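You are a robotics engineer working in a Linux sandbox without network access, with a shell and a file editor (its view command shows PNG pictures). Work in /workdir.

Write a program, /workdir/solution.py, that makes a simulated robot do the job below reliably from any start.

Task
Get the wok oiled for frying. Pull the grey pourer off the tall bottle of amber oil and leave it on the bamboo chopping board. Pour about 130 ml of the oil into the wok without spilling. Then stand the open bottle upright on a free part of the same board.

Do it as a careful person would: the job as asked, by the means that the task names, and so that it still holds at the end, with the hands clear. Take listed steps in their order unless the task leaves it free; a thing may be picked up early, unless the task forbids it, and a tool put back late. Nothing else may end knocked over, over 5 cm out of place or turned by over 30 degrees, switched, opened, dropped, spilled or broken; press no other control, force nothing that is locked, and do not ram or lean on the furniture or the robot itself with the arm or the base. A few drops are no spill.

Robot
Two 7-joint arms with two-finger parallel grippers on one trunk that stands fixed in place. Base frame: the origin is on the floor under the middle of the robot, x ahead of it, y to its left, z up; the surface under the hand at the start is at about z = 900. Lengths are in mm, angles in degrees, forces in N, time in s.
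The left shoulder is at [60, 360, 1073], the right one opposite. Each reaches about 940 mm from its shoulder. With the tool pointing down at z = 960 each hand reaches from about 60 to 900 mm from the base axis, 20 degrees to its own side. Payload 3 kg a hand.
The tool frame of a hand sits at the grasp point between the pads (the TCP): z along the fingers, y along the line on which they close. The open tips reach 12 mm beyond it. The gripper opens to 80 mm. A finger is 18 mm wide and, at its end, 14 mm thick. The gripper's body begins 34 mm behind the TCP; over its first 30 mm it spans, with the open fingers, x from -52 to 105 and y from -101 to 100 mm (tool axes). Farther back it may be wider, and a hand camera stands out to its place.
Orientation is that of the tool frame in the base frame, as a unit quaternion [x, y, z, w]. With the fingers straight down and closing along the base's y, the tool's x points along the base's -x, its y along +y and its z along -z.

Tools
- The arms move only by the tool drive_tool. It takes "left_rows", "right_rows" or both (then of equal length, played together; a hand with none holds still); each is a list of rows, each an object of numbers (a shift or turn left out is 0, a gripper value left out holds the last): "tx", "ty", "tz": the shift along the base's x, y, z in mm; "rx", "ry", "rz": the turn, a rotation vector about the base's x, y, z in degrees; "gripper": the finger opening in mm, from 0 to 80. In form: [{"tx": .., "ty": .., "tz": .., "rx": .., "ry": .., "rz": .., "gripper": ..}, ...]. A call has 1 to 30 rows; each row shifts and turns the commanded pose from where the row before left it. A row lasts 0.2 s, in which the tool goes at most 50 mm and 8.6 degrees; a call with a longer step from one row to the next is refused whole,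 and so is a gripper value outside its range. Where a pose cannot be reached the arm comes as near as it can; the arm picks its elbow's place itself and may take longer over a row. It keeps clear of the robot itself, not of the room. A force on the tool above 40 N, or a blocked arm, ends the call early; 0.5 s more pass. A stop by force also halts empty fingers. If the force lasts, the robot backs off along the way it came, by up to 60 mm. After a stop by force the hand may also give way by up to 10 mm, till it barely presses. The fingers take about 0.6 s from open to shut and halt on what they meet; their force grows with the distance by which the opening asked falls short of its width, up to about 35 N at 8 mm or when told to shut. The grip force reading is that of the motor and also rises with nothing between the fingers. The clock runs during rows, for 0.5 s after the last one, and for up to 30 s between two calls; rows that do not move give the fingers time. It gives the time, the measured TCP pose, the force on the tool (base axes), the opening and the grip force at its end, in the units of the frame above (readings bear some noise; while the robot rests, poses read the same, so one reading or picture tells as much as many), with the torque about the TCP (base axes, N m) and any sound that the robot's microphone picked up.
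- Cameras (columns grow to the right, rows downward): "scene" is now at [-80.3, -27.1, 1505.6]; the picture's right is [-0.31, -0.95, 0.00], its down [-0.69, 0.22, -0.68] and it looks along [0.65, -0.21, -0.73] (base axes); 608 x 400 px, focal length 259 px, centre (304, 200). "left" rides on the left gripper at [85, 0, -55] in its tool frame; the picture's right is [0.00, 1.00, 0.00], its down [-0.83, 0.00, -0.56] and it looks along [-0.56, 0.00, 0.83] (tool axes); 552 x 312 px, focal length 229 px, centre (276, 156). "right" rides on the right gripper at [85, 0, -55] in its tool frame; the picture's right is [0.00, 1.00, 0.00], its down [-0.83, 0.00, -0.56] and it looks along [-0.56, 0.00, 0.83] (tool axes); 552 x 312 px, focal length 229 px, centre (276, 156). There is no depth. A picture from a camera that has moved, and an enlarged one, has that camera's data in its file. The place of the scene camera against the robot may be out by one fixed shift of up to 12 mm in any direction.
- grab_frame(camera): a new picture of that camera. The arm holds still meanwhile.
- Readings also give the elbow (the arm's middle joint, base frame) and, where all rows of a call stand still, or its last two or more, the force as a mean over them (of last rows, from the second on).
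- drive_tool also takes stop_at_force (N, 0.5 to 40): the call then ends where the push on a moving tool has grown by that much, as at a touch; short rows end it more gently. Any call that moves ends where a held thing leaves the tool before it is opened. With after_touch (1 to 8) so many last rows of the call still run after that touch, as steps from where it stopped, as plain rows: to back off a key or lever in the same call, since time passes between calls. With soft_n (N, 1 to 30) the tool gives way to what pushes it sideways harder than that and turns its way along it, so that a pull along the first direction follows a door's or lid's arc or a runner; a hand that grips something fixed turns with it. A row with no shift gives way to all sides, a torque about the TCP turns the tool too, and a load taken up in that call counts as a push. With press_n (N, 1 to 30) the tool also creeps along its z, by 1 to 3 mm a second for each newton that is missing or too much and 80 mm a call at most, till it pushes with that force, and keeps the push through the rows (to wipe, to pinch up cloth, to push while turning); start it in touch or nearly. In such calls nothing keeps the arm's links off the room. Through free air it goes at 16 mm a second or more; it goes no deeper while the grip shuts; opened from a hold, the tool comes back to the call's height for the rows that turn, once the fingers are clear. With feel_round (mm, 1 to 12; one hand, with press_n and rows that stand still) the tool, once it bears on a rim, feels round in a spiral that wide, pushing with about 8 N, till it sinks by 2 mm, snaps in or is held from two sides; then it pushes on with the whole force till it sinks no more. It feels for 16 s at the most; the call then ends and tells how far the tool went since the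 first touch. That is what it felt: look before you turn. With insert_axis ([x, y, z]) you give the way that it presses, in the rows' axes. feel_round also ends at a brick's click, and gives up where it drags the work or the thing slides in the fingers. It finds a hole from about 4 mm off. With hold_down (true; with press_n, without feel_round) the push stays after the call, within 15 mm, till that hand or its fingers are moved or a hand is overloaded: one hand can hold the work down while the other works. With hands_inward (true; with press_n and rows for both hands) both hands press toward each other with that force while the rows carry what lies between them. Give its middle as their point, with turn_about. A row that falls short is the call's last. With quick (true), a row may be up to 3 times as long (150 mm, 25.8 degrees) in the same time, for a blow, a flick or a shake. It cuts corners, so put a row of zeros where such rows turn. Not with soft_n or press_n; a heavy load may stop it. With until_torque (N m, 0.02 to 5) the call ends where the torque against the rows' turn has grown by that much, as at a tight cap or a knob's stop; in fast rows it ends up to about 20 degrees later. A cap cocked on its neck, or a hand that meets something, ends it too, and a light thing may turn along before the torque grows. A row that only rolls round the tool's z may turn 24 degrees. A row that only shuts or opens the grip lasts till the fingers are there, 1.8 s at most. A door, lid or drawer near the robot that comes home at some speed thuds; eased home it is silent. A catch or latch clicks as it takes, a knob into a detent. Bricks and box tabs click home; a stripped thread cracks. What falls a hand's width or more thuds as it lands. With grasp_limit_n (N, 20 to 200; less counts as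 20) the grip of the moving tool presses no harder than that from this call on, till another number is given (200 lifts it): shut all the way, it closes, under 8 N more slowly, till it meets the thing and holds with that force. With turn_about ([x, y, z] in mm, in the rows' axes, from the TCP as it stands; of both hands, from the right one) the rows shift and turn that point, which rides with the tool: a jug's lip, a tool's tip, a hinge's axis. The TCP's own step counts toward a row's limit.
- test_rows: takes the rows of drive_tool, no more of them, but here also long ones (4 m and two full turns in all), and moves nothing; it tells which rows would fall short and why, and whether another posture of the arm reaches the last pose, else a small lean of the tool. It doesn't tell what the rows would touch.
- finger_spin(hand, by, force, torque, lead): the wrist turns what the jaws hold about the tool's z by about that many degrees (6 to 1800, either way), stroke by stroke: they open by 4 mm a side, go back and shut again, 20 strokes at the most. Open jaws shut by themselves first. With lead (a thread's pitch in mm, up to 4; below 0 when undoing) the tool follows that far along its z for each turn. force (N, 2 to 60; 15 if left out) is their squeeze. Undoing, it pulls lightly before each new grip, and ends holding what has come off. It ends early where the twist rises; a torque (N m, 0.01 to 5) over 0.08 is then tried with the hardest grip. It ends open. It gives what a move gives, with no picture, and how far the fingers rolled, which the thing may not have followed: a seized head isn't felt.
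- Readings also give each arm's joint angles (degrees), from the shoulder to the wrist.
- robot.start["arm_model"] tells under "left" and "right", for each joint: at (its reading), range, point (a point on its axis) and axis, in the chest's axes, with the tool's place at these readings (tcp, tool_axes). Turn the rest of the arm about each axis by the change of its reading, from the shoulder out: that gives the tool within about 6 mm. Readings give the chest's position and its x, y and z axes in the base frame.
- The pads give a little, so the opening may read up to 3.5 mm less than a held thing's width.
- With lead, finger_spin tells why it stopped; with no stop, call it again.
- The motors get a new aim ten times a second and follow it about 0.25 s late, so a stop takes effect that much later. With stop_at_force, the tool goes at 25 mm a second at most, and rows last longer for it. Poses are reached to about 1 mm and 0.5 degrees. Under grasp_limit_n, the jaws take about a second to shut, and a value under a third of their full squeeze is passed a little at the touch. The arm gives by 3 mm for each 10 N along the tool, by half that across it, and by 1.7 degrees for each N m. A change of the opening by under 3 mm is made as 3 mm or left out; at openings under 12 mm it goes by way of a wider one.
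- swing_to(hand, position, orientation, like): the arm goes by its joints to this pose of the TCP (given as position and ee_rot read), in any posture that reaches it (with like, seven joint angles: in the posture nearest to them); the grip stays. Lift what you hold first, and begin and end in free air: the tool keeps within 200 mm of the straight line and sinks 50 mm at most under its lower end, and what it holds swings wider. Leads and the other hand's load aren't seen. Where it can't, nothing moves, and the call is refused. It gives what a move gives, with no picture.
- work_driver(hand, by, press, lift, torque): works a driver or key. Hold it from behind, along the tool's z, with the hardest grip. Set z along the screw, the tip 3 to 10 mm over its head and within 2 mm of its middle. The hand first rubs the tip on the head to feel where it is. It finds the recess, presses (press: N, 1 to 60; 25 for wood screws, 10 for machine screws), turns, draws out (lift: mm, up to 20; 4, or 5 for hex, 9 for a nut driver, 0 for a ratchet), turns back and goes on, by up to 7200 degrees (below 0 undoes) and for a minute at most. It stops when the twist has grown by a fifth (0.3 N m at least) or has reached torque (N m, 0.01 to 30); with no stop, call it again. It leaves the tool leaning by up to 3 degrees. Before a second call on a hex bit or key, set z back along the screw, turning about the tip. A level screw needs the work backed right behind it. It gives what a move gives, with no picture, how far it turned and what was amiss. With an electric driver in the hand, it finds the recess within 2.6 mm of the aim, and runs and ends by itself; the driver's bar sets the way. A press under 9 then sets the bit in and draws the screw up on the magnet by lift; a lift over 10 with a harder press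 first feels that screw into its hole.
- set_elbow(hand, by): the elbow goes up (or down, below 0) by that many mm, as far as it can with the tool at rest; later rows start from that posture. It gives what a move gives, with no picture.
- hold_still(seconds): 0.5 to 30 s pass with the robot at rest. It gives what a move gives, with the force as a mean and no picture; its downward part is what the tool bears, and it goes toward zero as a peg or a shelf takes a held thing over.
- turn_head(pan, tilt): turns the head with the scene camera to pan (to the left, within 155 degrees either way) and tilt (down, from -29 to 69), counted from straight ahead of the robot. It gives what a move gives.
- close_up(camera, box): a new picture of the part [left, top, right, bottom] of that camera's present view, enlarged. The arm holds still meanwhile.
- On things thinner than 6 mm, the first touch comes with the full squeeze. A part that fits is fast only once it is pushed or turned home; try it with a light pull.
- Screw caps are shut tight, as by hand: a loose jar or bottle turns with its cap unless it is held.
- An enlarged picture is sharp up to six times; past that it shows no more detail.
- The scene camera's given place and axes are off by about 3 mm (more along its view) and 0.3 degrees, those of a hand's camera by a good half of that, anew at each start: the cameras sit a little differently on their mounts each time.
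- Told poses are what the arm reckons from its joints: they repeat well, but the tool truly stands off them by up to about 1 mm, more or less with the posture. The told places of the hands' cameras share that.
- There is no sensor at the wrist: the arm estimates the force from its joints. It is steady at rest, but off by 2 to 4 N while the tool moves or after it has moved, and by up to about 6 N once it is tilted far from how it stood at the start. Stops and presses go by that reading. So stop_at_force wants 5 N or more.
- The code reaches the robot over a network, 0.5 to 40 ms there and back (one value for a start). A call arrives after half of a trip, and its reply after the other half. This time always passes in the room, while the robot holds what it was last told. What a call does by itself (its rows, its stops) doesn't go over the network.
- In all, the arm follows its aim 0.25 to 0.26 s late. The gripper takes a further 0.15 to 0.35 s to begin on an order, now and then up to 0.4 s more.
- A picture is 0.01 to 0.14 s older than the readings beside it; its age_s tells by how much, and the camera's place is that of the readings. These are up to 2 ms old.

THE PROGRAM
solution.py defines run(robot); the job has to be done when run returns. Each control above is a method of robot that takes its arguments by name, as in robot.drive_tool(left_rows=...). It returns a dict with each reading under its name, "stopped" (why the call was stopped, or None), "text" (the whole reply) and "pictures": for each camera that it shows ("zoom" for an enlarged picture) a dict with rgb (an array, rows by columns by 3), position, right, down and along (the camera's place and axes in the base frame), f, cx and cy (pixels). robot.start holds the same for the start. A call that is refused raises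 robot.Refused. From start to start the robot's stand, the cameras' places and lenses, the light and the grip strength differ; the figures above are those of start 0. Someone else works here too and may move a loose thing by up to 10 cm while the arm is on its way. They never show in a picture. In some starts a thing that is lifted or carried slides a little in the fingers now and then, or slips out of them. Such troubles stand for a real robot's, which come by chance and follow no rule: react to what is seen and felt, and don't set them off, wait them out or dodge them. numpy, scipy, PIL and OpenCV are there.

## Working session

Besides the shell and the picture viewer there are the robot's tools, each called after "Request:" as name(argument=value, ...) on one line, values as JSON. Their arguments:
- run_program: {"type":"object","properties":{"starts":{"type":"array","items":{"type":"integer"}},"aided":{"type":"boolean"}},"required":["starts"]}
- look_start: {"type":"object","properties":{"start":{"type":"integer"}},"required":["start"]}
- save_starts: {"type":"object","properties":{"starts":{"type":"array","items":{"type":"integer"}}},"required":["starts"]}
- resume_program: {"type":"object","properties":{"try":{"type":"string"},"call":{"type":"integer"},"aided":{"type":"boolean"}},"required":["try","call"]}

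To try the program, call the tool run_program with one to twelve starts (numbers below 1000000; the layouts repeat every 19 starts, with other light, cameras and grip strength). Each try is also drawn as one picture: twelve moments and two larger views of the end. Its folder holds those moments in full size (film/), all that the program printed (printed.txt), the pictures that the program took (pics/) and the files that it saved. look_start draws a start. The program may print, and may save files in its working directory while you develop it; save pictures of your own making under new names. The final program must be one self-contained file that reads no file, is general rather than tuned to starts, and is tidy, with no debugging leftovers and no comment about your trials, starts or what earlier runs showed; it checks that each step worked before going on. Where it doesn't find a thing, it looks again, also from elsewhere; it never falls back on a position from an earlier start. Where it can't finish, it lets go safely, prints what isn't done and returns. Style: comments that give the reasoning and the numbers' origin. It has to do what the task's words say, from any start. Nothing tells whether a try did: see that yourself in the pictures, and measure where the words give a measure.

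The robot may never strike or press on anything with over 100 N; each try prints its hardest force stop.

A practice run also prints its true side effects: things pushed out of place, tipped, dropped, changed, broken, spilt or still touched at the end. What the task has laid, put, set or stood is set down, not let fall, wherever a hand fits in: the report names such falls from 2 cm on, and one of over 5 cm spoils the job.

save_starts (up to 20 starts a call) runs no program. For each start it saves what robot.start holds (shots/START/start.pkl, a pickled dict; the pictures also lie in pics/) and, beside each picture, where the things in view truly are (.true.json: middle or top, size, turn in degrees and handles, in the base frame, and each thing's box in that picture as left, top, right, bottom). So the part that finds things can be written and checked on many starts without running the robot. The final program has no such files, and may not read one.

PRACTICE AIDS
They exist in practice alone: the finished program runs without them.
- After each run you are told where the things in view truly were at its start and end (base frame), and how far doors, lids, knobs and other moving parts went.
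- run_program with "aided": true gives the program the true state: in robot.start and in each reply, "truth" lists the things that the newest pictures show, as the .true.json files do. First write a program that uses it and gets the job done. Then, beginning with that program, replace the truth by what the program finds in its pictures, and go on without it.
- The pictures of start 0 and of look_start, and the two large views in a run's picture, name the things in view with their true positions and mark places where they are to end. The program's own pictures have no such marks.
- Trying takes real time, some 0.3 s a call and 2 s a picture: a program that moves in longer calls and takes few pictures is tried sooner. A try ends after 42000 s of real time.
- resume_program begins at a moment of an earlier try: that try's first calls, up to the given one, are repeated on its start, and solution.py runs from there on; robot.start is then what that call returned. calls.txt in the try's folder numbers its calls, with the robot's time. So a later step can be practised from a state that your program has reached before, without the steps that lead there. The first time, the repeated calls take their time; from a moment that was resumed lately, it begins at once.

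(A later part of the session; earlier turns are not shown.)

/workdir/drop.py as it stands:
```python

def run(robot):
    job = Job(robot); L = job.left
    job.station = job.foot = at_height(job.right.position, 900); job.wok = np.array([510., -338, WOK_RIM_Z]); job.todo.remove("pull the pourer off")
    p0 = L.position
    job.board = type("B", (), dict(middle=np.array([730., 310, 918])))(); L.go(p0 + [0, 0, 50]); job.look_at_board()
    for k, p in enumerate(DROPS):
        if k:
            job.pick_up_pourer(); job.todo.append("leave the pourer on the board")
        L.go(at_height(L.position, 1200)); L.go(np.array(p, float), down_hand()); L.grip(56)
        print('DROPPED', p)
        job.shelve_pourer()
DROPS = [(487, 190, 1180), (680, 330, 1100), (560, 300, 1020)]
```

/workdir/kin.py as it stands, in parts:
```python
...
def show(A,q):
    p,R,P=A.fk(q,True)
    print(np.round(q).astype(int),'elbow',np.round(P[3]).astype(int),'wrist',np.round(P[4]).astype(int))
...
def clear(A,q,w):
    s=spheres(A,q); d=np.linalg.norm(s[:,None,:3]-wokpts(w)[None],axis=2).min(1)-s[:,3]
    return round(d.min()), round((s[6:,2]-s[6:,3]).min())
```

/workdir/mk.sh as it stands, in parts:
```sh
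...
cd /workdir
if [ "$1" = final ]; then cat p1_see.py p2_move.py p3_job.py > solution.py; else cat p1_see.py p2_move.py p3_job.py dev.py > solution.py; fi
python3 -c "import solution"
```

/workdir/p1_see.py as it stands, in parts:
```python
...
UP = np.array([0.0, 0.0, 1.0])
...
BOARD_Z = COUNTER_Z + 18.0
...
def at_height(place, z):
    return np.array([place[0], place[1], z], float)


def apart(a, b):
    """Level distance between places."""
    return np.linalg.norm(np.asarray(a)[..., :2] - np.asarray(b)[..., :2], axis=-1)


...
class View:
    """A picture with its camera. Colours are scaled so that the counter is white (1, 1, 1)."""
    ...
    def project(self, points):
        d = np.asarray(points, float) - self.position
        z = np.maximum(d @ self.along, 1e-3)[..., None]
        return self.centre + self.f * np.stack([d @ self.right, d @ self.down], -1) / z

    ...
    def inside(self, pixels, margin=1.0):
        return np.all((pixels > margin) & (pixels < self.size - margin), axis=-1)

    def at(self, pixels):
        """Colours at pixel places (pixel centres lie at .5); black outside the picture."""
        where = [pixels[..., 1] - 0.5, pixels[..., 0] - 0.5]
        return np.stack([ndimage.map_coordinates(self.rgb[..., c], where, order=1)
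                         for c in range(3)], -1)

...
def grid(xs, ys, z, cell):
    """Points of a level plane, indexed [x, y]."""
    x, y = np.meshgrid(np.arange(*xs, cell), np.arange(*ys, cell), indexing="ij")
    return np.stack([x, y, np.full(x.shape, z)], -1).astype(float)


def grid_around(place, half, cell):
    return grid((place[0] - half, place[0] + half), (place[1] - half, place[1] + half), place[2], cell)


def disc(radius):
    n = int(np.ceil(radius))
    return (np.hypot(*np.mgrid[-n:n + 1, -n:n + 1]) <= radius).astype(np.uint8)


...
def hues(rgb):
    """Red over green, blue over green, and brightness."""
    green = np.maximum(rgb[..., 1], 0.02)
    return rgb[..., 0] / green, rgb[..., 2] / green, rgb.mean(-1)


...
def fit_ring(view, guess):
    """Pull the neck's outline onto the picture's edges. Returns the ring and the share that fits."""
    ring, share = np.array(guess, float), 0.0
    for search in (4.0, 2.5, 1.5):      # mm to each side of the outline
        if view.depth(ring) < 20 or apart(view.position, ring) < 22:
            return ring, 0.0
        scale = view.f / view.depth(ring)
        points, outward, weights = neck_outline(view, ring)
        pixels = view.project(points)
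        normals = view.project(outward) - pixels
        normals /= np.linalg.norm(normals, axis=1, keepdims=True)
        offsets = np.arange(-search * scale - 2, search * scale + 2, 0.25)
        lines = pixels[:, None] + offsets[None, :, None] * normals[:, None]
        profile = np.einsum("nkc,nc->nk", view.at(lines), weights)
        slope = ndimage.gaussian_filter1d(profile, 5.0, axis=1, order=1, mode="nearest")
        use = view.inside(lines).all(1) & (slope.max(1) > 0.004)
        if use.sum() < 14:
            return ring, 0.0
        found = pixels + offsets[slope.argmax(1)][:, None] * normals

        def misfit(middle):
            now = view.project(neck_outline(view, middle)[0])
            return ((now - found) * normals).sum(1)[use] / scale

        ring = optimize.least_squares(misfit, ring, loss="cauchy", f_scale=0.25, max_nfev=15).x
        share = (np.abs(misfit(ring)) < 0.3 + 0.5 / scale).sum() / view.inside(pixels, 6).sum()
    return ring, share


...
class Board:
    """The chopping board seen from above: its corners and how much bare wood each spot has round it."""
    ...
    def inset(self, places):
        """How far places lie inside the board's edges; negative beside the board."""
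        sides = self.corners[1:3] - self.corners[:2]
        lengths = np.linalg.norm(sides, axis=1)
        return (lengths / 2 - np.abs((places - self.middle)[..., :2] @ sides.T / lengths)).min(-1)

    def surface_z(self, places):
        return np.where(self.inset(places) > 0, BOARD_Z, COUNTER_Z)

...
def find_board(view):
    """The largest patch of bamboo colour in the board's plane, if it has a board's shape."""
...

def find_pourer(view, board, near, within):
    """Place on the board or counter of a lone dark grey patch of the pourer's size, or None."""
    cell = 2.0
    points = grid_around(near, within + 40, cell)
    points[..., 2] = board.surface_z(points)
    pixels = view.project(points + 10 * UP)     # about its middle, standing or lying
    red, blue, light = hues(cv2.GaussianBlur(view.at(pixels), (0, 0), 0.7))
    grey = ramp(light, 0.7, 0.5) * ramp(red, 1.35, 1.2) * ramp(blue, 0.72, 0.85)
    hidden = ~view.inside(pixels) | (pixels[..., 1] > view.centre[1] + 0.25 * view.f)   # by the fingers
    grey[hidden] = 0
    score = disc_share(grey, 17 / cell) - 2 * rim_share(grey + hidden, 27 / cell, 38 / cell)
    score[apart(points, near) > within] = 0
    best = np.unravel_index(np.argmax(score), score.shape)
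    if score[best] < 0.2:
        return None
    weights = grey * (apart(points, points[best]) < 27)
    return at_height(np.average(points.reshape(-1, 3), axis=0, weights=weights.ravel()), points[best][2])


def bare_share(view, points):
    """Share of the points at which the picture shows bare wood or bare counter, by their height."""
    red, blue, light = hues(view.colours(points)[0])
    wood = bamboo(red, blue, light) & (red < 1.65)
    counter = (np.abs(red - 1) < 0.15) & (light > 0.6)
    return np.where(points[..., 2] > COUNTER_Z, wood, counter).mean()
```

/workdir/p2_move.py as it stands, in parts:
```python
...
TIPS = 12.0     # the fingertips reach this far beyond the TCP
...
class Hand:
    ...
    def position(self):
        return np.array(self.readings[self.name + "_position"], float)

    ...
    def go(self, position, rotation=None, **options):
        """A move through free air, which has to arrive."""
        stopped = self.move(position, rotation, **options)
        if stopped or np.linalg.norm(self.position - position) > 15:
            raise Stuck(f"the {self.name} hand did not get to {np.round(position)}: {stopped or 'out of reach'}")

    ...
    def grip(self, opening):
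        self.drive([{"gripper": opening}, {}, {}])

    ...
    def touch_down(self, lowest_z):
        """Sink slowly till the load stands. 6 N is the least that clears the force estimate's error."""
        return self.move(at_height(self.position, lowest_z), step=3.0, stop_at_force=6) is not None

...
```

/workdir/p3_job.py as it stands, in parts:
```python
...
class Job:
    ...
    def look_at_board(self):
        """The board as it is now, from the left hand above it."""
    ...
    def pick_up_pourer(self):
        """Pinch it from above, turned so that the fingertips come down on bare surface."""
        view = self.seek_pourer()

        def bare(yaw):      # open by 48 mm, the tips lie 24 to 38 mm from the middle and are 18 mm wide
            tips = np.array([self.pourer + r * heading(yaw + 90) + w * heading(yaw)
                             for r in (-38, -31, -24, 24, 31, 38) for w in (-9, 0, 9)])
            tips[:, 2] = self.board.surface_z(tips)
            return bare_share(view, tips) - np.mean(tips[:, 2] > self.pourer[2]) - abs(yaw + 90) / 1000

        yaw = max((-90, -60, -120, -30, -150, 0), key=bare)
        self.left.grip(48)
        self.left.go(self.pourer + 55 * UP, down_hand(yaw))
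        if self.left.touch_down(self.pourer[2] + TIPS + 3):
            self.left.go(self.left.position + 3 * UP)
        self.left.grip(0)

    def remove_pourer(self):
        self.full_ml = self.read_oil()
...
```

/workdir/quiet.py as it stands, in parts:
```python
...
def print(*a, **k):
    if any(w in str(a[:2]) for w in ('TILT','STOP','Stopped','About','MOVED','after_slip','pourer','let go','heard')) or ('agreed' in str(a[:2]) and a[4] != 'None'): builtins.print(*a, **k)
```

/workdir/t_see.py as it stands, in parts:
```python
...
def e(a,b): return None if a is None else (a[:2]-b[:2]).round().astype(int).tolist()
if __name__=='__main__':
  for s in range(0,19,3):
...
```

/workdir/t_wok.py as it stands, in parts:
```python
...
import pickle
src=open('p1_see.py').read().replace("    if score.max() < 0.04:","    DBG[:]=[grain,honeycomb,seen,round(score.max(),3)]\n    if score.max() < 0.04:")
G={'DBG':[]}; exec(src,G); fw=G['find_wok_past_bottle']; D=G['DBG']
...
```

View /workdir/pics/a.png

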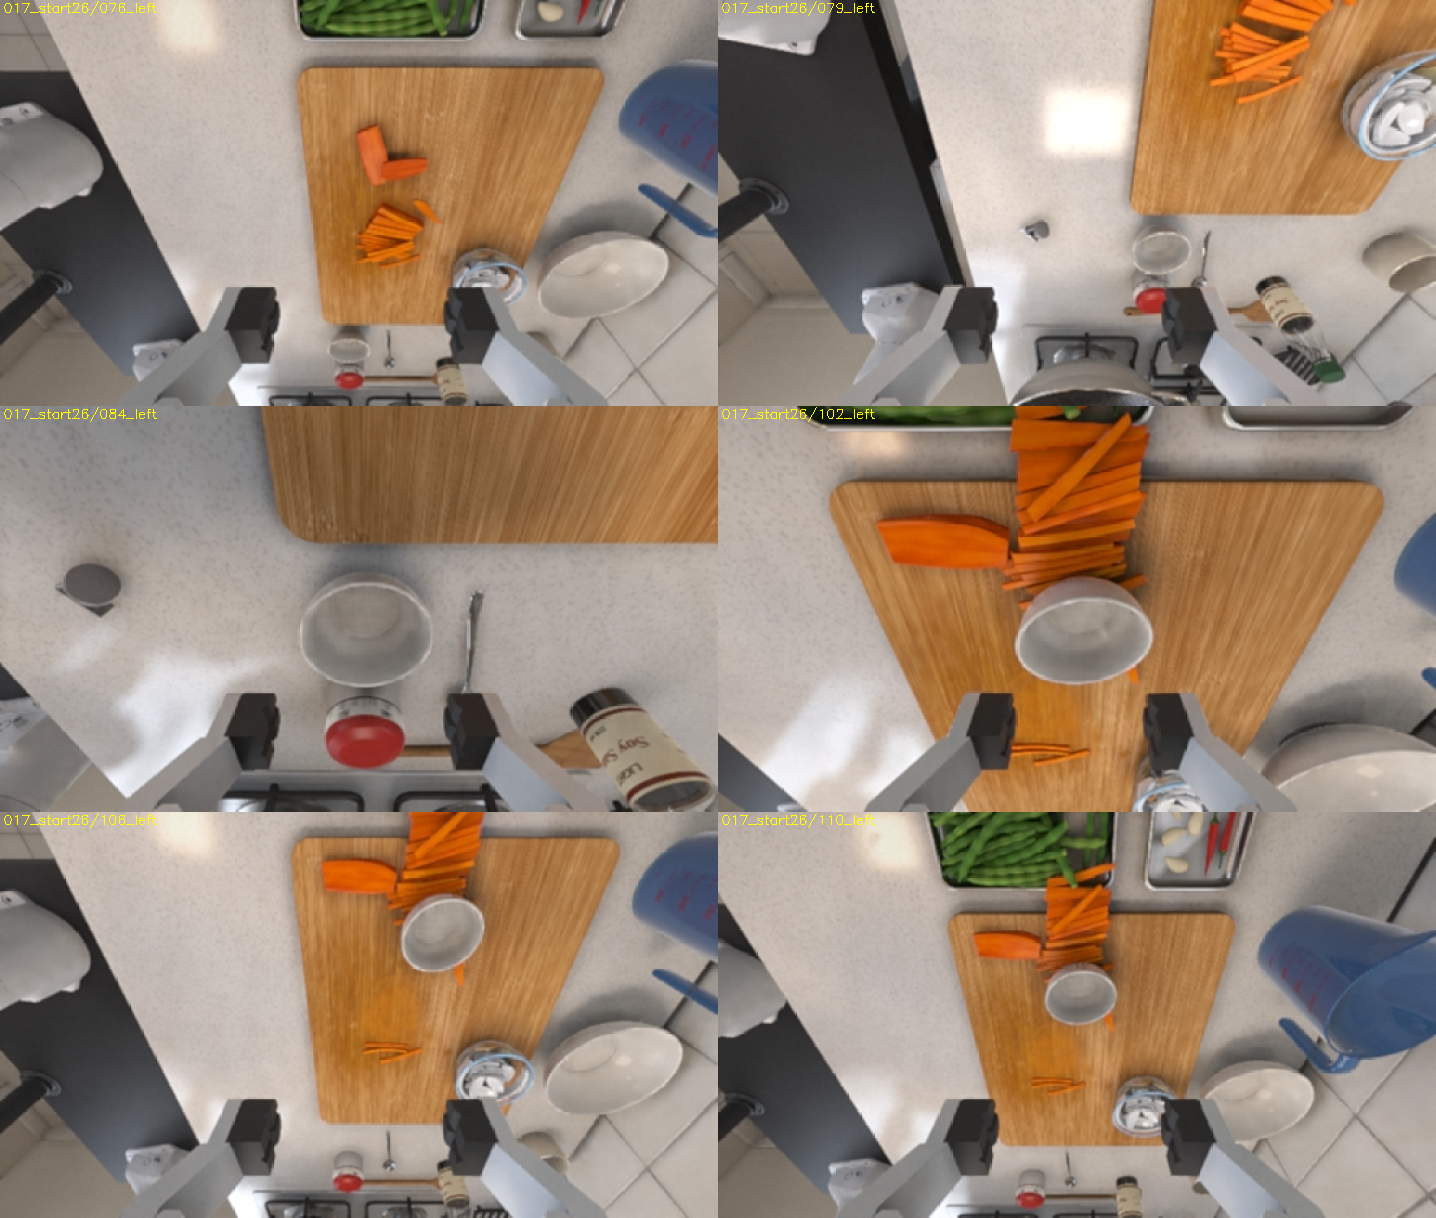

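```bash
cd /workdir && python3 - <<'E'
s=open('p1_see.py').read()
a=s.index('def find_pourer'); b=s.index('def bare_share')
s=s[:a]+'''def find_pourer(view, board, near, within):
    """Place of the pourer on the board or the counter, or None.

    It is a dark grey patch 28 to 45 mm across that hangs together with nothing else.
    Dishes, trays and spoons are grey too, but their rims run on beyond that size.
    """
    cell = 2.0
    points = grid_around(near, within + 60, cell)
    points[..., 2] = board.surface_z(points)
    pixels = view.project(points + 10 * UP)     # about its middle, standing or lying
    rgb = cv2.GaussianBlur(view.at(pixels), (0, 0), 0.6)
    red, blue, light = hues(rgb)
    neutral = (red < 1.25) & (blue > 0.8)
    shade = light / np.maximum(ndimage.grey_closing(light, size=int(56 / cell)), 0.05)   # against its surroundings
    rims = ndimage.gaussian_gradient_magnitude(np.log(light + 0.05), 0.8) > 0.045
    rims &= ndimage.binary_erosion(neutral, disc(2))    # the edges of wood and carrots don't count
    hidden = ~view.inside(pixels) | (pixels[..., 1] > view.centre[1] + 0.25 * view.f)    # by the fingers
    thing = neutral & ((shade < 0.72) | (board.inset(points) > 6))
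    labels, count = ndimage.label(ndimage.binary_closing(thing | rims | hidden, disc(1.5)))
    places = []
    for patch in (labels == k for k in range(1, count + 1)):
        body = patch & thing
        if 330 < body.sum() * cell ** 2 < 1500 and np.percentile(light[body], 30) < 0.55:
            sides = cv2.minAreaRect(points[patch][:, :2].astype(np.float32))[1]
            if 20 < min(sides) and max(sides) < 62 and not (patch & hidden).any():
                middle = points[body].mean(0)
                places.append(at_height(middle, board.surface_z(middle)))
    return min((p for p in places if apart(p, near) < within), key=lambda p: apart(p, near), default=None)


'''+s[b:]
open('p1_see.py','w').write(s)
E
cat > t_pou.py <<'E'
import json,glob,sys,time,numpy as np,cv2
from PIL import Image
src=open('p1_see.py').read().replace("    places = []\n","    places = []; DBG.update(locals())\n").replace("                places.append(","                DBG.setdefault('ok',[]).append((middle.round().tolist(), int(body.sum()*4), np.round(sides).tolist(), round(float(np.percentile(light[body], 30)),2)))\n                places.append(")
S=type('M',(),{})(); S.__dict__['DBG']={}; exec(src,S.__dict__)
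def load(f):
    d=json.load(open(f[:-4]+'.json')); d['rgb']=np.array(Image.open(f).convert('RGB')); return d
def board_of(run):
    for f in sorted(glob.glob(run+'/pics/*_left.png'))[::-1]:
        v=S.View(load(f))
        if abs(v.position[2]-1265)<10 and v.position[1]>500:
            b=S.find_board(v)
            if b is not None: return b
def test(f,b,show=None):
    v=S.View(load(f)); near=v.position+[0,-120,0]; near[2]=900; S.DBG.clear(); t=time.time()
    r=S.find_pourer(v,b,near,300)
    print(f[5:],np.round(v.position),S.DBG.get('ok'),round(time.time()-t,1))
    if show is not None:
        D=S.DBG; im=np.clip(D['rgb']*170,0,255).astype(np.uint8); m=im.copy()//2; m[D['rims']]=(0,0,255); m[D['thing']]=(255,0,0); m[D['hidden']]=(0,80,0)
        show.append(np.hstack([im[::-1,::-1],m[::-1,::-1]]))
if __name__=='__main__':
    b=board_of('runs/014_start26'); show=[]
    for f in sorted(glob.glob('runs/014_start26/pics/*left.png')+glob.glob('runs/017_start26/pics/*left.png')): test(f,b,show if f[-12:-9] in ('079','084','067','102') else None)
    Image.fromarray(np.vstack([np.hstack(show[:2]),np.hstack(show[2:4])])).save('pics/a.png')
    for run in sorted(glob.glob('runs/013*')+glob.glob('runs/012*')):
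        if not glob.glob(run+'/pics/1[2-9]*left.png'): continue
        test(sorted(glob.glob(run+'/pics/*left.png'))[-1],board_of(run))
E
python3 t_pou.py
```

```text
014_start26/pics/062_left.png [ 625.  557. 1264.] [([720.0, 494.0, 918.0], 852, [42.0, 28.0], 0.47), ([959.0, 301.0, 900.0], 1032, [59.0, 35.0], 0.45)] 0.1
014_start26/pics/067_left.png [ 625.  616. 1264.] [([714.0, 497.0, 918.0], 944, [38.0, 32.0], 0.5), ([961.0, 298.0, 900.0], 924, [50.0, 28.0], 0.44)] 0.1
014_start26/pics/069_left.png [ 575.  710. 1233.] [([715.0, 496.0, 918.0], 996, [39.0, 32.0], 0.46)] 0.0
017_start26/pics/063_left.png [ 630.  566. 1266.] None 0.1
017_start26/pics/076_left.png [ 634.  601. 1266.] None 0.1
017_start26/pics/079_left.png [ 487.  336. 1265.] None 0.0
017_start26/pics/084_left.png [ 608.  149. 1087.] [([425.0, 47.0, 900.0], 1284, [55.0, 40.0], 0.5)] 0.0
017_start26/pics/102_left.png [ 715.  578. 1104.] None 0.0
017_start26/pics/106_left.png [ 633.  563. 1266.] None 0.0
017_start26/pics/110_left.png [ 714.  639. 1265.] None 0.1
017_start26/pics/114_left.png [ 717.  501. 1104.] None 0.1
017_start26/pics/131_left.png [ 620.  519. 1103.] None 0.1
017_start26/pics/135_left.png [ 632.  566. 1266.] None 0.0
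017_start26/pics/138_left.png [ 603.  572. 1265.] None 0.0
017_start26/pics/143_left.png [ 606.  515. 1104.] None 0.0
017_start26/pics/159_left.png [ 628.  436. 1104.] None 0.1
017_start26/pics/163_left.png [ 632.  566. 1265.] None 0.1
017_start26/pics/166_left.png [ 608.  490. 1265.] None 0.1
017_start26/pics/171_left.png [ 612.  433. 1104.] None 0.1
012_start10/pics/131_left.png [ 686.  615. 1266.] None 0.0
012_start11/pics/130_left.png [ 631.  564. 1266.] None 0.0
012_start12/pics/148_left.png [ 629.  654. 1265.] None 0.0
012_start13/pics/131_left.png [ 679.  663. 1266.] None 0.0
012_start9/pics/132_left.png [ 633.  619. 1265.] None 0.1
013_start23/pics/145_left.png [ 681.  517. 1265.] [([1014.0, 254.0, 900.0], 640, [53.0, 22.0], 0.46)] 0.1
```

View /workdir/pics/a.png

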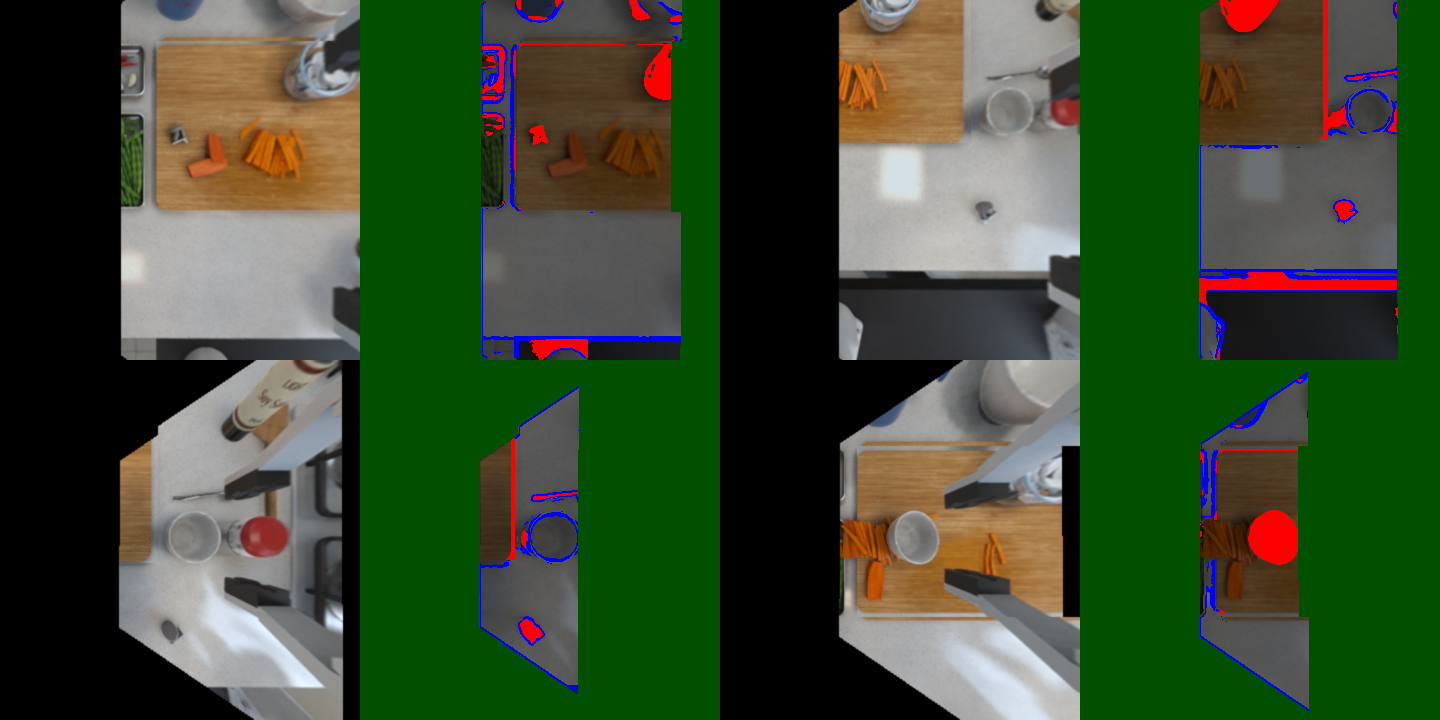

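```bash
cd /workdir && python3 - <<'E'
s=open('p1_see.py').read()
s=s.replace("    pixels = view.project(points + 10 * UP)     # about its middle, standing or lying\n","    pixels = view.project(points)\n")
s=s.replace("""                middle = points[body].mean(0)
""","""                sight = points[body].mean(0) - view.position
                middle = view.position + sight * (1 + 11 / sight[2])    # it is 11 mm up, standing or lying
""")
open('p1_see.py','w').write(s)
t=open('t_pou.py').read()
t=t.replace("src=open('p1_see.py').read()","src=open('p1_see.py').read().replace('330 < body.sum() * cell ** 2 < 1500','200 < body.sum() * cell ** 2 < 2500').replace('30) < 0.55','30) < 0.9').replace('20 < min(sides) and max(sides) < 62','14 < min(sides) and max(sides) < 75')")
open('t_pou2.py','w').write(t)
E
python3 t_pou2.py | grep -v None
```

```text
014_start26/pics/062_left.png [ 625.  557. 1264.] [([720.0, 495.0, 929.0], 900, [42.0, 30.0], 0.48), ([956.0, 300.0, 911.0], 624, [54.0, 25.0], 0.44)] 0.1
014_start26/pics/067_left.png [ 625.  616. 1264.] [([714.0, 498.0, 929.0], 984, [40.0, 32.0], 0.5), ([958.0, 297.0, 911.0], 512, [32.0, 24.0], 0.44)] 0.1
014_start26/pics/069_left.png [ 575.  710. 1233.] [([714.0, 497.0, 929.0], 1092, [41.0, 34.0], 0.46)] 0.1
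017_start26/pics/063_left.png [ 630.  566. 1266.] [([957.0, 301.0, 911.0], 856, [59.0, 29.0], 0.46)] 0.1
017_start26/pics/076_left.png [ 634.  601. 1266.] [([961.0, 300.0, 911.0], 864, [66.0, 27.0], 0.44)] 0.1
017_start26/pics/079_left.png [ 487.  336. 1265.] [([427.0, 47.0, 911.0], 1092, [48.0, 44.0], 0.57)] 0.1
017_start26/pics/084_left.png [ 608.  149. 1087.] [([427.0, 48.0, 911.0], 1420, [58.0, 42.0], 0.5)] 0.1
017_start26/pics/163_left.png [ 632.  566. 1265.] [([956.0, 301.0, 911.0], 1104, [57.0, 30.0], 0.45)] 0.1
012_start10/pics/131_left.png [ 686.  615. 1266.] [([815.0, 528.0, 929.0], 956, [40.0, 30.0], 0.59)] 0.1
012_start11/pics/130_left.png [ 631.  564. 1266.] [([752.0, 482.0, 929.0], 960, [40.0, 30.0], 0.58)] 0.1
012_start12/pics/148_left.png [ 629.  654. 1265.] [([750.0, 530.0, 929.0], 944, [28.0, 45.0], 0.6), ([953.0, 351.0, 911.0], 1260, [63.0, 34.0], 0.41)] 0.1
012_start13/pics/131_left.png [ 679.  663. 1266.] [([806.0, 536.0, 929.0], 1044, [31.0, 47.0], 0.61), ([1008.0, 360.0, 911.0], 716, [43.0, 25.0], 0.46)] 0.1
012_start9/pics/132_left.png [ 633.  619. 1265.] [([754.0, 533.0, 929.0], 996, [40.0, 30.0], 0.62)] 0.1
013_start23/pics/145_left.png [ 681.  517. 1265.] [([804.0, 430.0, 929.0], 1044, [39.0, 34.0], 0.6), ([1010.0, 253.0, 911.0], 516, [45.0, 22.0], 0.45)] 0.1
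```

```bash
cd /workdir && cat > ed.py <<'E'
def edit(f,pairs):
    s=open(f).read()
    for a,b in pairs:
        assert s.count(a)==1,(a,s.count(a)); s=s.replace(a,b)
    open(f,'w').write(s)
E
python3 - <<'E'
from ed import edit
edit('p1_see.py',[("330 < body.sum() * cell ** 2 < 1500 and np.percentile(light[body], 30) < 0.55","600 < body.sum() * cell ** 2 < 1700 and np.percentile(light[body], 30) < 0.7"),
("20 < min(sides) and max(sides) < 62","25 < min(sides) and max(sides) < 64"),
("    return min((p for p in places if apart(p, near) < within), key=lambda p: apart(p, near), default=None)",
 "    places = [p for p in places if apart(p, near) < within and np.hypot(*p[:2]) < 950]     # the hand's reach\n    return min(places, key=lambda p: apart(p, near), default=None)"),
("It is a dark grey patch 28 to 45 mm across that","With its shadow it is a grey patch 28 to 60 mm across that")])
edit('p3_job.py',[('''        if self.left.touch_down(self.pourer[2] + TIPS + 3):
            self.left.go(self.left.position + 3 * UP)
        self.left.grip(0)
''','''        if self.left.touch_down(self.pourer[2] + TIPS + 3):
            self.left.go(self.left.position + 3 * UP)
        if self.left.position[2] < self.pourer[2] + TIPS + 16:     # any higher, it would pinch something else
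            self.left.grip(0)
''')])
edit('drop.py',[("DROPS = [(487, 190, 1180), (680, 330, 1100), (560, 300, 1020)]","DROPS = [(487, 190, 1180), (555, 330, 1020), (690, 330, 1100)]")])
E
python3 t_pou.py | grep -v None | cut -c1-150; cat p1_see.py p2_move.py p3_job.py drop.py dev.py > solution.py && cat >> solution.py <<'E'
import builtins
def print(*a, **k):
    if not any(w in str(a[:2]) for w in ('find_board','find_wok','heard')): builtins.print(*[str(x).replace('board[','[') for x in a], **k)
E
```

```text
014_start26/pics/062_left.png [ 625.  557. 1264.] [([720.0, 495.0, 929.0], 900, [42.0, 30.0], 0.48), ([956.0, 300.0, 911.0], 624, [54.0, 25.0], 0.44)]
014_start26/pics/067_left.png [ 625.  616. 1264.] [([714.0, 498.0, 929.0], 984, [40.0, 32.0], 0.5)] 0.0
014_start26/pics/069_left.png [ 575.  710. 1233.] [([714.0, 497.0, 929.0], 1092, [41.0, 34.0], 0.46)] 0.0
017_start26/pics/063_left.png [ 630.  566. 1266.] [([957.0, 301.0, 911.0], 856, [59.0, 29.0], 0.46)] 0.0
017_start26/pics/079_left.png [ 487.  336. 1265.] [([427.0, 47.0, 911.0], 1092, [48.0, 44.0], 0.57)] 0.1
017_start26/pics/084_left.png [ 608.  149. 1087.] [([427.0, 48.0, 911.0], 1420, [58.0, 42.0], 0.5)] 0.0
017_start26/pics/163_left.png [ 632.  566. 1265.] [([956.0, 301.0, 911.0], 1104, [57.0, 30.0], 0.45)] 0.1
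012_start10/pics/131_left.png [ 686.  615. 1266.] [([815.0, 528.0, 929.0], 956, [40.0, 30.0], 0.59)] 0.0
012_start11/pics/130_left.png [ 631.  564. 1266.] [([752.0, 482.0, 929.0], 960, [40.0, 30.0], 0.58)] 0.1
012_start12/pics/148_left.png [ 629.  654. 1265.] [([750.0, 530.0, 929.0], 944, [28.0, 45.0], 0.6), ([953.0, 351.0, 911.0], 1260, [63.0, 34.0], 0.41)]
012_start13/pics/131_left.png [ 679.  663. 1266.] [([806.0, 536.0, 929.0], 1044, [31.0, 47.0], 0.61), ([1008.0, 360.0, 911.0], 716, [43.0, 25.0], 0.46
012_start9/pics/132_left.png [ 633.  619. 1265.] [([754.0, 533.0, 929.0], 996, [40.0, 30.0], 0.62)] 0.0
013_start23/pics/145_left.png [ 681.  517. 1265.] [([804.0, 430.0, 929.0], 1044, [39.0, 34.0], 0.6)] 0.1
```

Request:
resume_program(try="013_start26", call=47, aided=true)

```text
start 26: the program ran to its end; ended at 100 s after 29 calls; force stops 0; side effects: oil bottle is still touched; picture: runs/018_start26/film.png
truly, at the start (base frame, mm): oil bottle middle [790.0, 0.0, 1013.0], turned -90.0 degrees; wok middle [440.0, -371.0, 1016.0], turned -148.0 degrees; bamboo chopping board middle [730.0, 310.0, 909.0], turned -90.0 degrees; pourer lid middle [790.0, -5.0, 1156.0], turned to -0.0 degrees (shut 0.0, open 75.0); bottle cap middle [830.0, -85.0, 1053.0], turned -100.0 degrees; oil pourer middle [790.0, 0.0, 1140.0], turned -90.0 degrees; dial middle [610.0, -65.0, 948.0], turned to 0.0 degrees (shut 0.0, open 355.0); wooden spatula middle [725.0, -155.0, 906.0], turned 1.0 degrees; carrot stick middle [681.0, 284.0, 932.0], turned 26.0 degrees; carrot stick middle [662.0, 287.0, 924.0], turned -5.0 degrees; carrot stick middle [677.0, 292.0, 931.0], turned 22.0 degrees; carrot stick middle [674.0, 274.0, 925.0], turned -4.0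 degrees; carrot stick middle [667.0, 306.0, 924.0], turned -15.0 degrees; carrot stick middle [672.0, 298.0, 925.0], turned -11.0 degrees; carrot stick middle [673.0, 292.0, 926.0], turned -10.0 degrees; carrot stick middle [674.0, 321.0, 931.0], turned -12.0 degrees
truly, at the end (base frame, mm): oil bottle middle [566.0, -216.0, 1168.0], turned -128.0 degrees; wok middle [440.0, -371.0, 1016.0], turned -148.0 degrees; bamboo chopping board middle [730.0, 310.0, 909.0], turned -90.0 degrees; dial middle [610.0, -65.0, 948.0], turned to 0.0 degrees (shut 0.0, open 355.0); carrot stick middle [674.0, 321.0, 931.0], turned -12.0 degrees; carrot stick middle [678.0, 328.0, 931.0], turned -13.0 degrees; carrot stick middle [677.0, 292.0, 931.0], turned 22.0 degrees; carrot stick middle [681.0, 284.0, 932.0], turned 26.0 degrees; carrot stick middle [658.0, 273.0, 929.0], turned 20.0 degrees; kitchen timer middle [610.0, -65.0, 917.0], turned -90.0 degrees; carrot stick middle [684.0, 337.0, 931.0], turned -19.0 degrees; carrot stick middle [667.0, 306.0, 924.0], turned -15.0 degrees; carrot stick middle [662.0, 287.0, 924.0], turned -5.0 degrees; carrot stick middle [672.0, 298.0, 925.0], turned -11.0 degrees; carrot stick middle [647.0, 305.0, 920.0], turned -12.0 degrees; carrot stick middle [673.0, 292.0, 926.0], turned -10.0 degrees
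truly, parts that move: pourer lid turns from 0 (shut) to 75 (open) degrees: -0 at the start, -0 to -0 on the way, -0 at the end; dial turns from 0 (shut) to 355 (open) degrees: 0 at the start, 0 to 0 on the way, 0 at the end
   74.4 heard: thud
74 grip left 56 -> None [ 487.   190.6 1179.2] 56.4
DROPPED (487, 190, 1180)
74 lay_pourer  [726. 489. 918.] [..] -> False 
76 grip left 56 -> None [ 487.   190.6 1179.2] 56.4
89 find_pourer  [730.5 309.  918. ] [487.  190.6 918. ] 250 -> None T[486.0, 191.0, 913.0] 0 -89.0
92 find_pourer  [730.5 309.  918. ] [487.  190.6 918. ] 250 -> None T[486.0, 191.0, 913.0] 0 -89.0
95 find_pourer  [730.5 309.  918. ] [487.  190.6 918. ] 250 -> None T[486.0, 191.0, 913.0] 0 -89.0
97 find_pourer  [730.5 309.  918. ] [487.  190.6 918. ] 250 -> None T[486.0, 191.0, 913.0] 0 -89.0
100 find_pourer  [730.5 309.  918. ] [487.  190.6 918. ] 250 -> None T[486.0, 191.0, 913.0] 0 -89.0
Traceback (most recent call last):
  File "solution.py", line 1119, in run
    try: _run(Proxy())
         ~~~~^^^^^^^^^
  File "solution.py", line 1058, in run
    job.shelve_pourer()
    ~~~~~~~~~~~~~~~~~^^
  File "solution.py", line 942, in shelve_pourer
    self.pick_up_pourer()
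    ~~~~~~~~~~~~~~~~~~~^^
  File "solution.py", line 899, in pick_up_pourer
    view = self.seek_pourer()
  File "solution.py", line 895, in seek_pourer
    raise Stuck("I can't find the fallen pourer")
<run_path>.Stuck: I can't find the fallen pourer
end 99.8
```

```bash
cd /workdir && cat > t_pou3.py <<'E'
import sys,glob,numpy as np
from PIL import Image
import t_pou as T, cv2
run=sys.argv[1]; b=T.board_of(run); at=np.array([float(x) for x in sys.argv[2].split(',')]); show=[]
for f in sorted(glob.glob(run+'/pics/*left.png'))[int(sys.argv[3]):int(sys.argv[4])]:
    v=T.S.View(T.load(f)); T.S.DBG.clear(); r=T.S.find_pourer(v,b,at,20); D=T.S.DBG
    im=np.clip(D['rgb']*170,0,255).astype(np.uint8); m=im.copy()//2; m[D['rims']]=(0,0,255); m[D['thing']]=(255,0,0); m[D['hidden']]=(0,80,0)
    show.append(cv2.resize(np.vstack([im[::-1,::-1],m[::-1,::-1]]),None,fx=3,fy=3))
    l=D['labels']; c=l.shape[0]//2; ids=l[c-5:c+5,c-5:c+5]; k=ids.max(); p=l==k; body=p&D['thing']
    print(f[-12:],np.round(v.position),r, k and (body.sum()*4, np.round(cv2.minAreaRect(D['points'][p][:,:2].astype(np.float32))[1]), round(float(np.percentile(D['light'][body],30)),2) if body.any() else None))
Image.fromarray(np.hstack(show)).save('pics/a.png')
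E
python3 t_pou3.py runs/018_start26 486,191,900 1 7
```

```text
076_left.png [ 633.  597. 1265.] None (np.int64(1496), array([ 94., 154.]), 0.39)
079_left.png [ 487.  336. 1266.] None (np.int64(372), array([54., 34.]), 0.67)
083_left.png [ 488.  496. 1265.] None (np.int64(560), array([34., 34.]), 0.49)
086_left.png [ 578.  216. 1266.] None (np.int64(408), array([ 98., 154.]), 0.53)
090_left.png [ 427.  217. 1264.] None (np.int64(368), array([142., 154.]), 0.53)
093_left.png [ 607.  397. 1266.] None (np.int64(588), array([60., 34.]), 0.52)
```

View /workdir/pics/a.png

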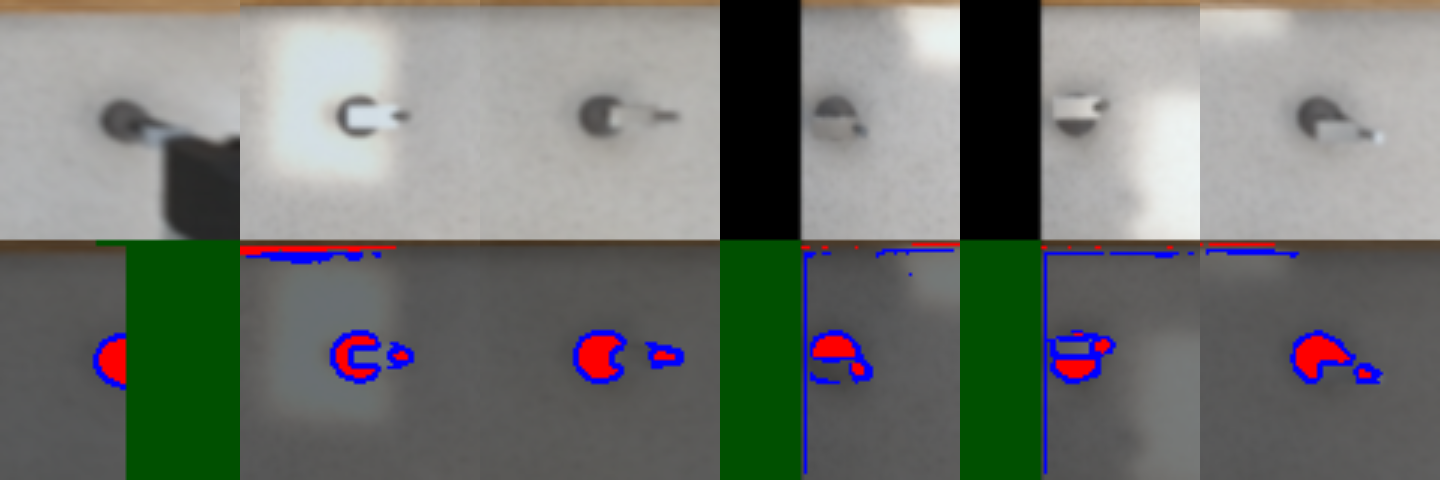

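```bash
cd /workdir && python3 - <<'E'
from ed import edit
edit('p1_see.py',[("600 < body.sum() * cell ** 2 < 1700 and np.percentile(light[body], 30) < 0.7:","300 < body.sum() * cell ** 2 < 1700 and np.percentile(shade[body], 20) < 0.9:"),
("            sides = cv2.minAreaRect(points[patch][:, :2].astype(np.float32))[1]\n","            centre, sides, _ = cv2.minAreaRect(points[patch][:, :2].astype(np.float32))\n"),
("sight = points[body].mean(0) - view.position","sight = at_height(centre, points[body][:, 2].mean()) - view.position")])
edit('p1_see.py',[(" and np.percentile(shade[body], 20) < 0.9:",":     # the lid mirrors the room, and may not show")])
E
python3 t_pou.py | grep -v None | cut -c1-190; python3 t_pou3.py runs/018_start26 486,191,900 1 7 | cut -c1-80;  cat p1_see.py p2_move.py p3_job.py drop.py dev.py > solution.py && cat >> solution.py <<'E'
import builtins
def print(*a, **k):
    if not any(w in str(a[:2]) for w in ('find_board','find_wok','heard')): builtins.print(*[str(x).replace('board[','[') for x in a], **k)
E
```

```text
014_start26/pics/062_left.png [ 625.  557. 1264.] [([716.0, 496.0, 929.0], 900, [42.0, 30.0], 0.48), ([956.0, 290.0, 911.0], 624, [54.0, 25.0], 0.44)] 0.1
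014_start26/pics/067_left.png [ 625.  616. 1264.] [([712.0, 499.0, 929.0], 984, [40.0, 32.0], 0.5)] 0.1
014_start26/pics/069_left.png [ 575.  710. 1233.] [([714.0, 499.0, 929.0], 1092, [41.0, 34.0], 0.46)] 0.0
017_start26/pics/063_left.png [ 630.  566. 1266.] [([955.0, 299.0, 911.0], 856, [59.0, 29.0], 0.46)] 0.0
017_start26/pics/079_left.png [ 487.  336. 1265.] [([425.0, 44.0, 911.0], 1092, [48.0, 44.0], 0.57)] 0.1
017_start26/pics/084_left.png [ 608.  149. 1087.] [([428.0, 48.0, 911.0], 1420, [58.0, 42.0], 0.5)] 0.0
017_start26/pics/163_left.png [ 632.  566. 1265.] [([956.0, 301.0, 911.0], 1104, [57.0, 30.0], 0.45)] 0.0
012_start10/pics/131_left.png [ 686.  615. 1266.] [([813.0, 524.0, 929.0], 956, [40.0, 30.0], 0.59)] 0.1
012_start11/pics/130_left.png [ 631.  564. 1266.] [([750.0, 479.0, 929.0], 960, [40.0, 30.0], 0.58)] 0.0
012_start12/pics/148_left.png [ 629.  654. 1265.] [([754.0, 529.0, 929.0], 944, [28.0, 45.0], 0.6), ([952.0, 351.0, 911.0], 1260, [63.0, 34.0], 0.41)] 0.0
012_start13/pics/131_left.png [ 679.  663. 1266.] [([809.0, 536.0, 929.0], 1044, [31.0, 47.0], 0.61), ([1009.0, 360.0, 911.0], 716, [43.0, 25.0], 0.46)] 0.1
012_start9/pics/132_left.png [ 633.  619. 1265.] [([752.0, 530.0, 929.0], 996, [40.0, 30.0], 0.62)] 0.1
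013_start23/pics/145_left.png [ 681.  517. 1265.] [([802.0, 428.0, 929.0], 1044, [39.0, 34.0], 0.6)] 0.0
076_left.png [ 633.  597. 1265.] None (np.int64(1496), array([ 94., 154.]), 0.39
079_left.png [ 487.  336. 1266.] [486.98796828 186.64424392 900.        ] (np.in
083_left.png [ 488.  496. 1265.] [487.01807229 199.21686747 900.        ] (np.in
086_left.png [ 578.  216. 1266.] None (np.int64(408), array([ 98., 154.]), 0.53)
090_left.png [ 427.  217. 1264.] None (np.int64(368), array([142., 154.]), 0.53)
093_left.png [ 607.  397. 1266.] [490.61050328 185.5500547  900.        ] (np.in
```

Request:
resume_program(try="013_start26", call=47, aided=true)

```text
start 26: the program ran to its end; ended at 69 s after 2 calls; force stops 0; side effects: oil bottle is still touched; picture: runs/019_start26/film.png
truly, at the start (base frame, mm): oil bottle middle [790.0, 0.0, 1013.0], turned -90.0 degrees; wok middle [440.0, -371.0, 1016.0], turned -148.0 degrees; bamboo chopping board middle [730.0, 310.0, 909.0], turned -90.0 degrees; pourer lid middle [790.0, -5.0, 1156.0], turned to -0.0 degrees (shut 0.0, open 75.0); bottle cap middle [830.0, -85.0, 1053.0], turned -100.0 degrees; oil pourer middle [790.0, 0.0, 1140.0], turned -90.0 degrees; dial middle [610.0, -65.0, 948.0], turned to 0.0 degrees (shut 0.0, open 355.0); wooden spatula middle [725.0, -155.0, 906.0], turned 1.0 degrees; carrot stick middle [681.0, 284.0, 932.0], turned 26.0 degrees; carrot stick middle [662.0, 287.0, 924.0], turned -5.0 degrees; carrot stick middle [677.0, 292.0, 931.0], turned 22.0 degrees; carrot stick middle [674.0, 274.0, 925.0], turned -4.0 degrees; carrot stick middle [667.0, 306.0, 924.0], turned -15.0 degrees; carrot stick middle [672.0, 298.0, 925.0], turned -11.0 degrees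; carrot stick middle [673.0, 292.0, 926.0], turned -10.0 degrees; carrot stick middle [674.0, 321.0, 931.0], turned -12.0 degrees
truly, at the end (base frame, mm): oil bottle middle [486.0, 107.0, 1014.0], turned -89.0 degrees; wok middle [440.0, -371.0, 1016.0], turned -148.0 degrees; bamboo chopping board middle [730.0, 310.0, 909.0], turned -90.0 degrees; dip dish middle [610.0, 25.0, 920.0], turned -90.0 degrees; dial middle [610.0, -65.0, 948.0], turned to 0.0 degrees (shut 0.0, open 355.0); kitchen timer middle [610.0, -65.0, 917.0], turned -90.0 degrees; carrot stick middle [658.0, 273.0, 929.0], turned 20.0 degrees; carrot stick middle [670.0, 263.0, 920.0], turned 2.0 degrees; carrot stick middle [672.0, 269.0, 920.0], turned -2.0 degrees; carrot stick middle [674.0, 274.0, 925.0], turned -4.0 degrees; carrot stick middle [662.0, 287.0, 924.0], turned -5.0 degrees; carrot stick middle [674.0, 280.0, 925.0], turned -6.0 degrees; pourer lid middle [605.0, 401.0, 947.0], turned to -0.0 degrees (shut 0.0, open 75.0); carrot stick middle [647.0, 305.0, 920.0], turned -12.0 degrees; carrot stick middle [681.0, 284.0, 932.0], turned 26.0 degrees; carrot stick middle [677.0, 292.0, 931.0], turned 22.0 degrees
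truly, parts that move: pourer lid turns from 0 (shut) to 75 (open) degrees: -0 at the start, -0 to -0 on the way, -0 at the end; dial turns from 0 (shut) to 355 (open) degrees: 0 at the start, 0 to 0 on the way, 0 at the end
  STOP 69.4 stopped in row 11 (left hand): the held thing left the tool; the commanded pose is now the measured one
   69.4 heard: thud
Traceback (most recent call last):
  File "solution.py", line 1119, in run
    try: _run(Proxy())
         ~~~~^^^^^^^^^
  File "solution.py", line 1052, in run
    job.board = type("B", (), dict(middle=np.array([730., 310, 918])))(); L.go(p0 + [0, 0, 50]); job.look_at_board()
                                                                                                 ~~~~~~~~~~~~~~~~~^^
  File "solution.py", line 691, in look_at_board
    self.board = search("the board", find_board, views())
                 ~~~~~~^^^^^^^^^^^^^^^^^^^^^^^^^^^^^^^^^^
  File "solution.py", line 638, in search
    for view in views:
                ^^^^^
  File "solution.py", line 687, in views
    self.left.go(at_height(self.board.middle + shift, OVER_BOTTLE_Z), down_hand())
    ~~~~~~~~~~~~^^^^^^^^^^^^^^^^^^^^^^^^^^^^^^^^^^^^^^^^^^^^^^^^^^^^^^^^^^^^^^^^^^
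  File "solution.py", line 582, in go
    raise Stuck(f"the {self.name} hand did not get to {np.round(position)}: {stopped or 'out of reach'}")
<run_path>.Stuck: the left hand did not get to [ 630.  480. 1210.]: stopped in row 11 (left hand): the held thing left the tool; the commanded pose is now the measured one
end 69.4
```

```bash
cd /workdir && python3 - <<'E'
import glob,json,numpy as np,cv2
from PIL import Image
T=[]
for run in sorted(glob.glob('runs/013*')+glob.glob('runs/012*')+glob.glob('runs/017*')+glob.glob('runs/018*')):
    for f in sorted(glob.glob(run+'/pics/*_left.png')):
        d=json.load(open(f[:-4]+'.json'))
        if abs(d['position'][2]-1265)<10 and d['position'][1]>450 and abs(d['along'][2]+.83)<.03:
            im=np.array(Image.open(f).convert('RGB'))[180:312,206:346]; im=cv2.resize(im,None,fx=2,fy=2,interpolation=cv2.INTER_CUBIC)
            cv2.putText(im,run[5:],(2,12),0,.45,(255,255,0),1); T.append(im); break
print(len(T))
while len(T)%6: T.append(T[0]*0)
Image.fromarray(np.vstack([np.hstack(T[i:i+6]) for i in range(0,len(T),6)])).save('pics/a.png')
E
```

```text
18
```

View /workdir/pics/a.png

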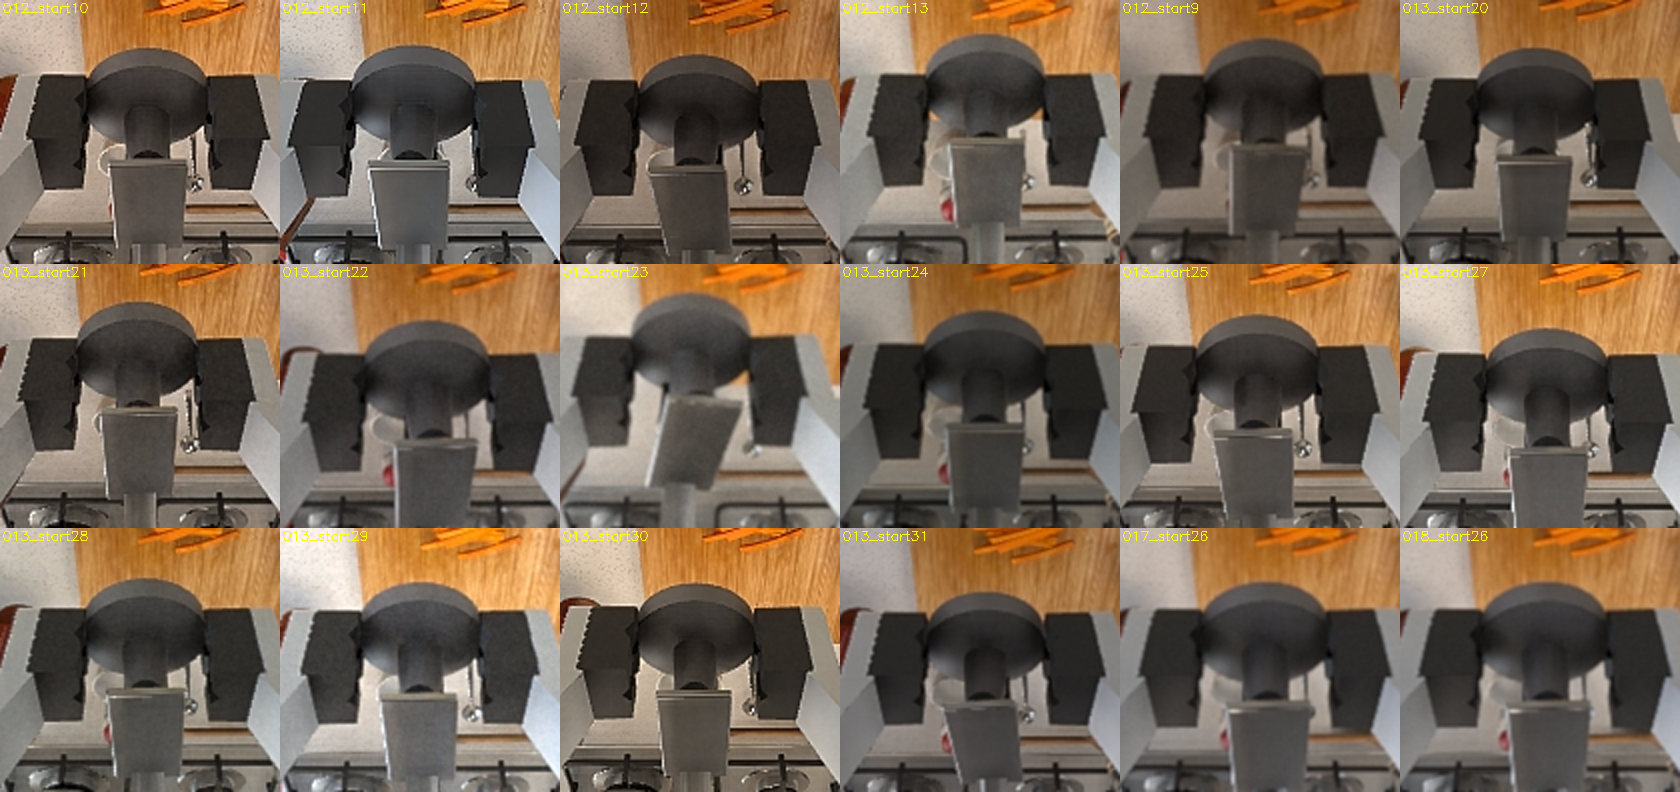

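```bash
cd /workdir && python3 - <<'E'
from ed import edit
edit('drop.py',[('''job.board = type("B", (), dict(middle=np.array([730., 310, 918])))(); L.go(p0 + [0, 0, 50]); job.look_at_board()''',
'''P = grid((300, 1150), (-300, 900), BOARD_Z, 3.0); job.board = Board(P, ((abs(P[..., 0] - 730) < 170) & (abs(P[..., 1] - 310) < 230)).astype(np.uint8), np.array([[560., 80], [900, 80], [900, 540], [560, 540]]))''')])
E
cat > dropq.py <<'E'
import builtins
def print(*a, **k):
    if not any(w in str(a[:2]) for w in ('find_board','find_wok','heard','grip')) or (a[1:2] == ('grip',) and a[3] == '0'): builtins.print(*[str(x) for x in a if 'board[' not in str(x)], **k)
E
cat p1_see.py p2_move.py p3_job.py drop.py dev.py dropq.py > solution.py; python3 -c "import solution"
```

```text
(no output)
```

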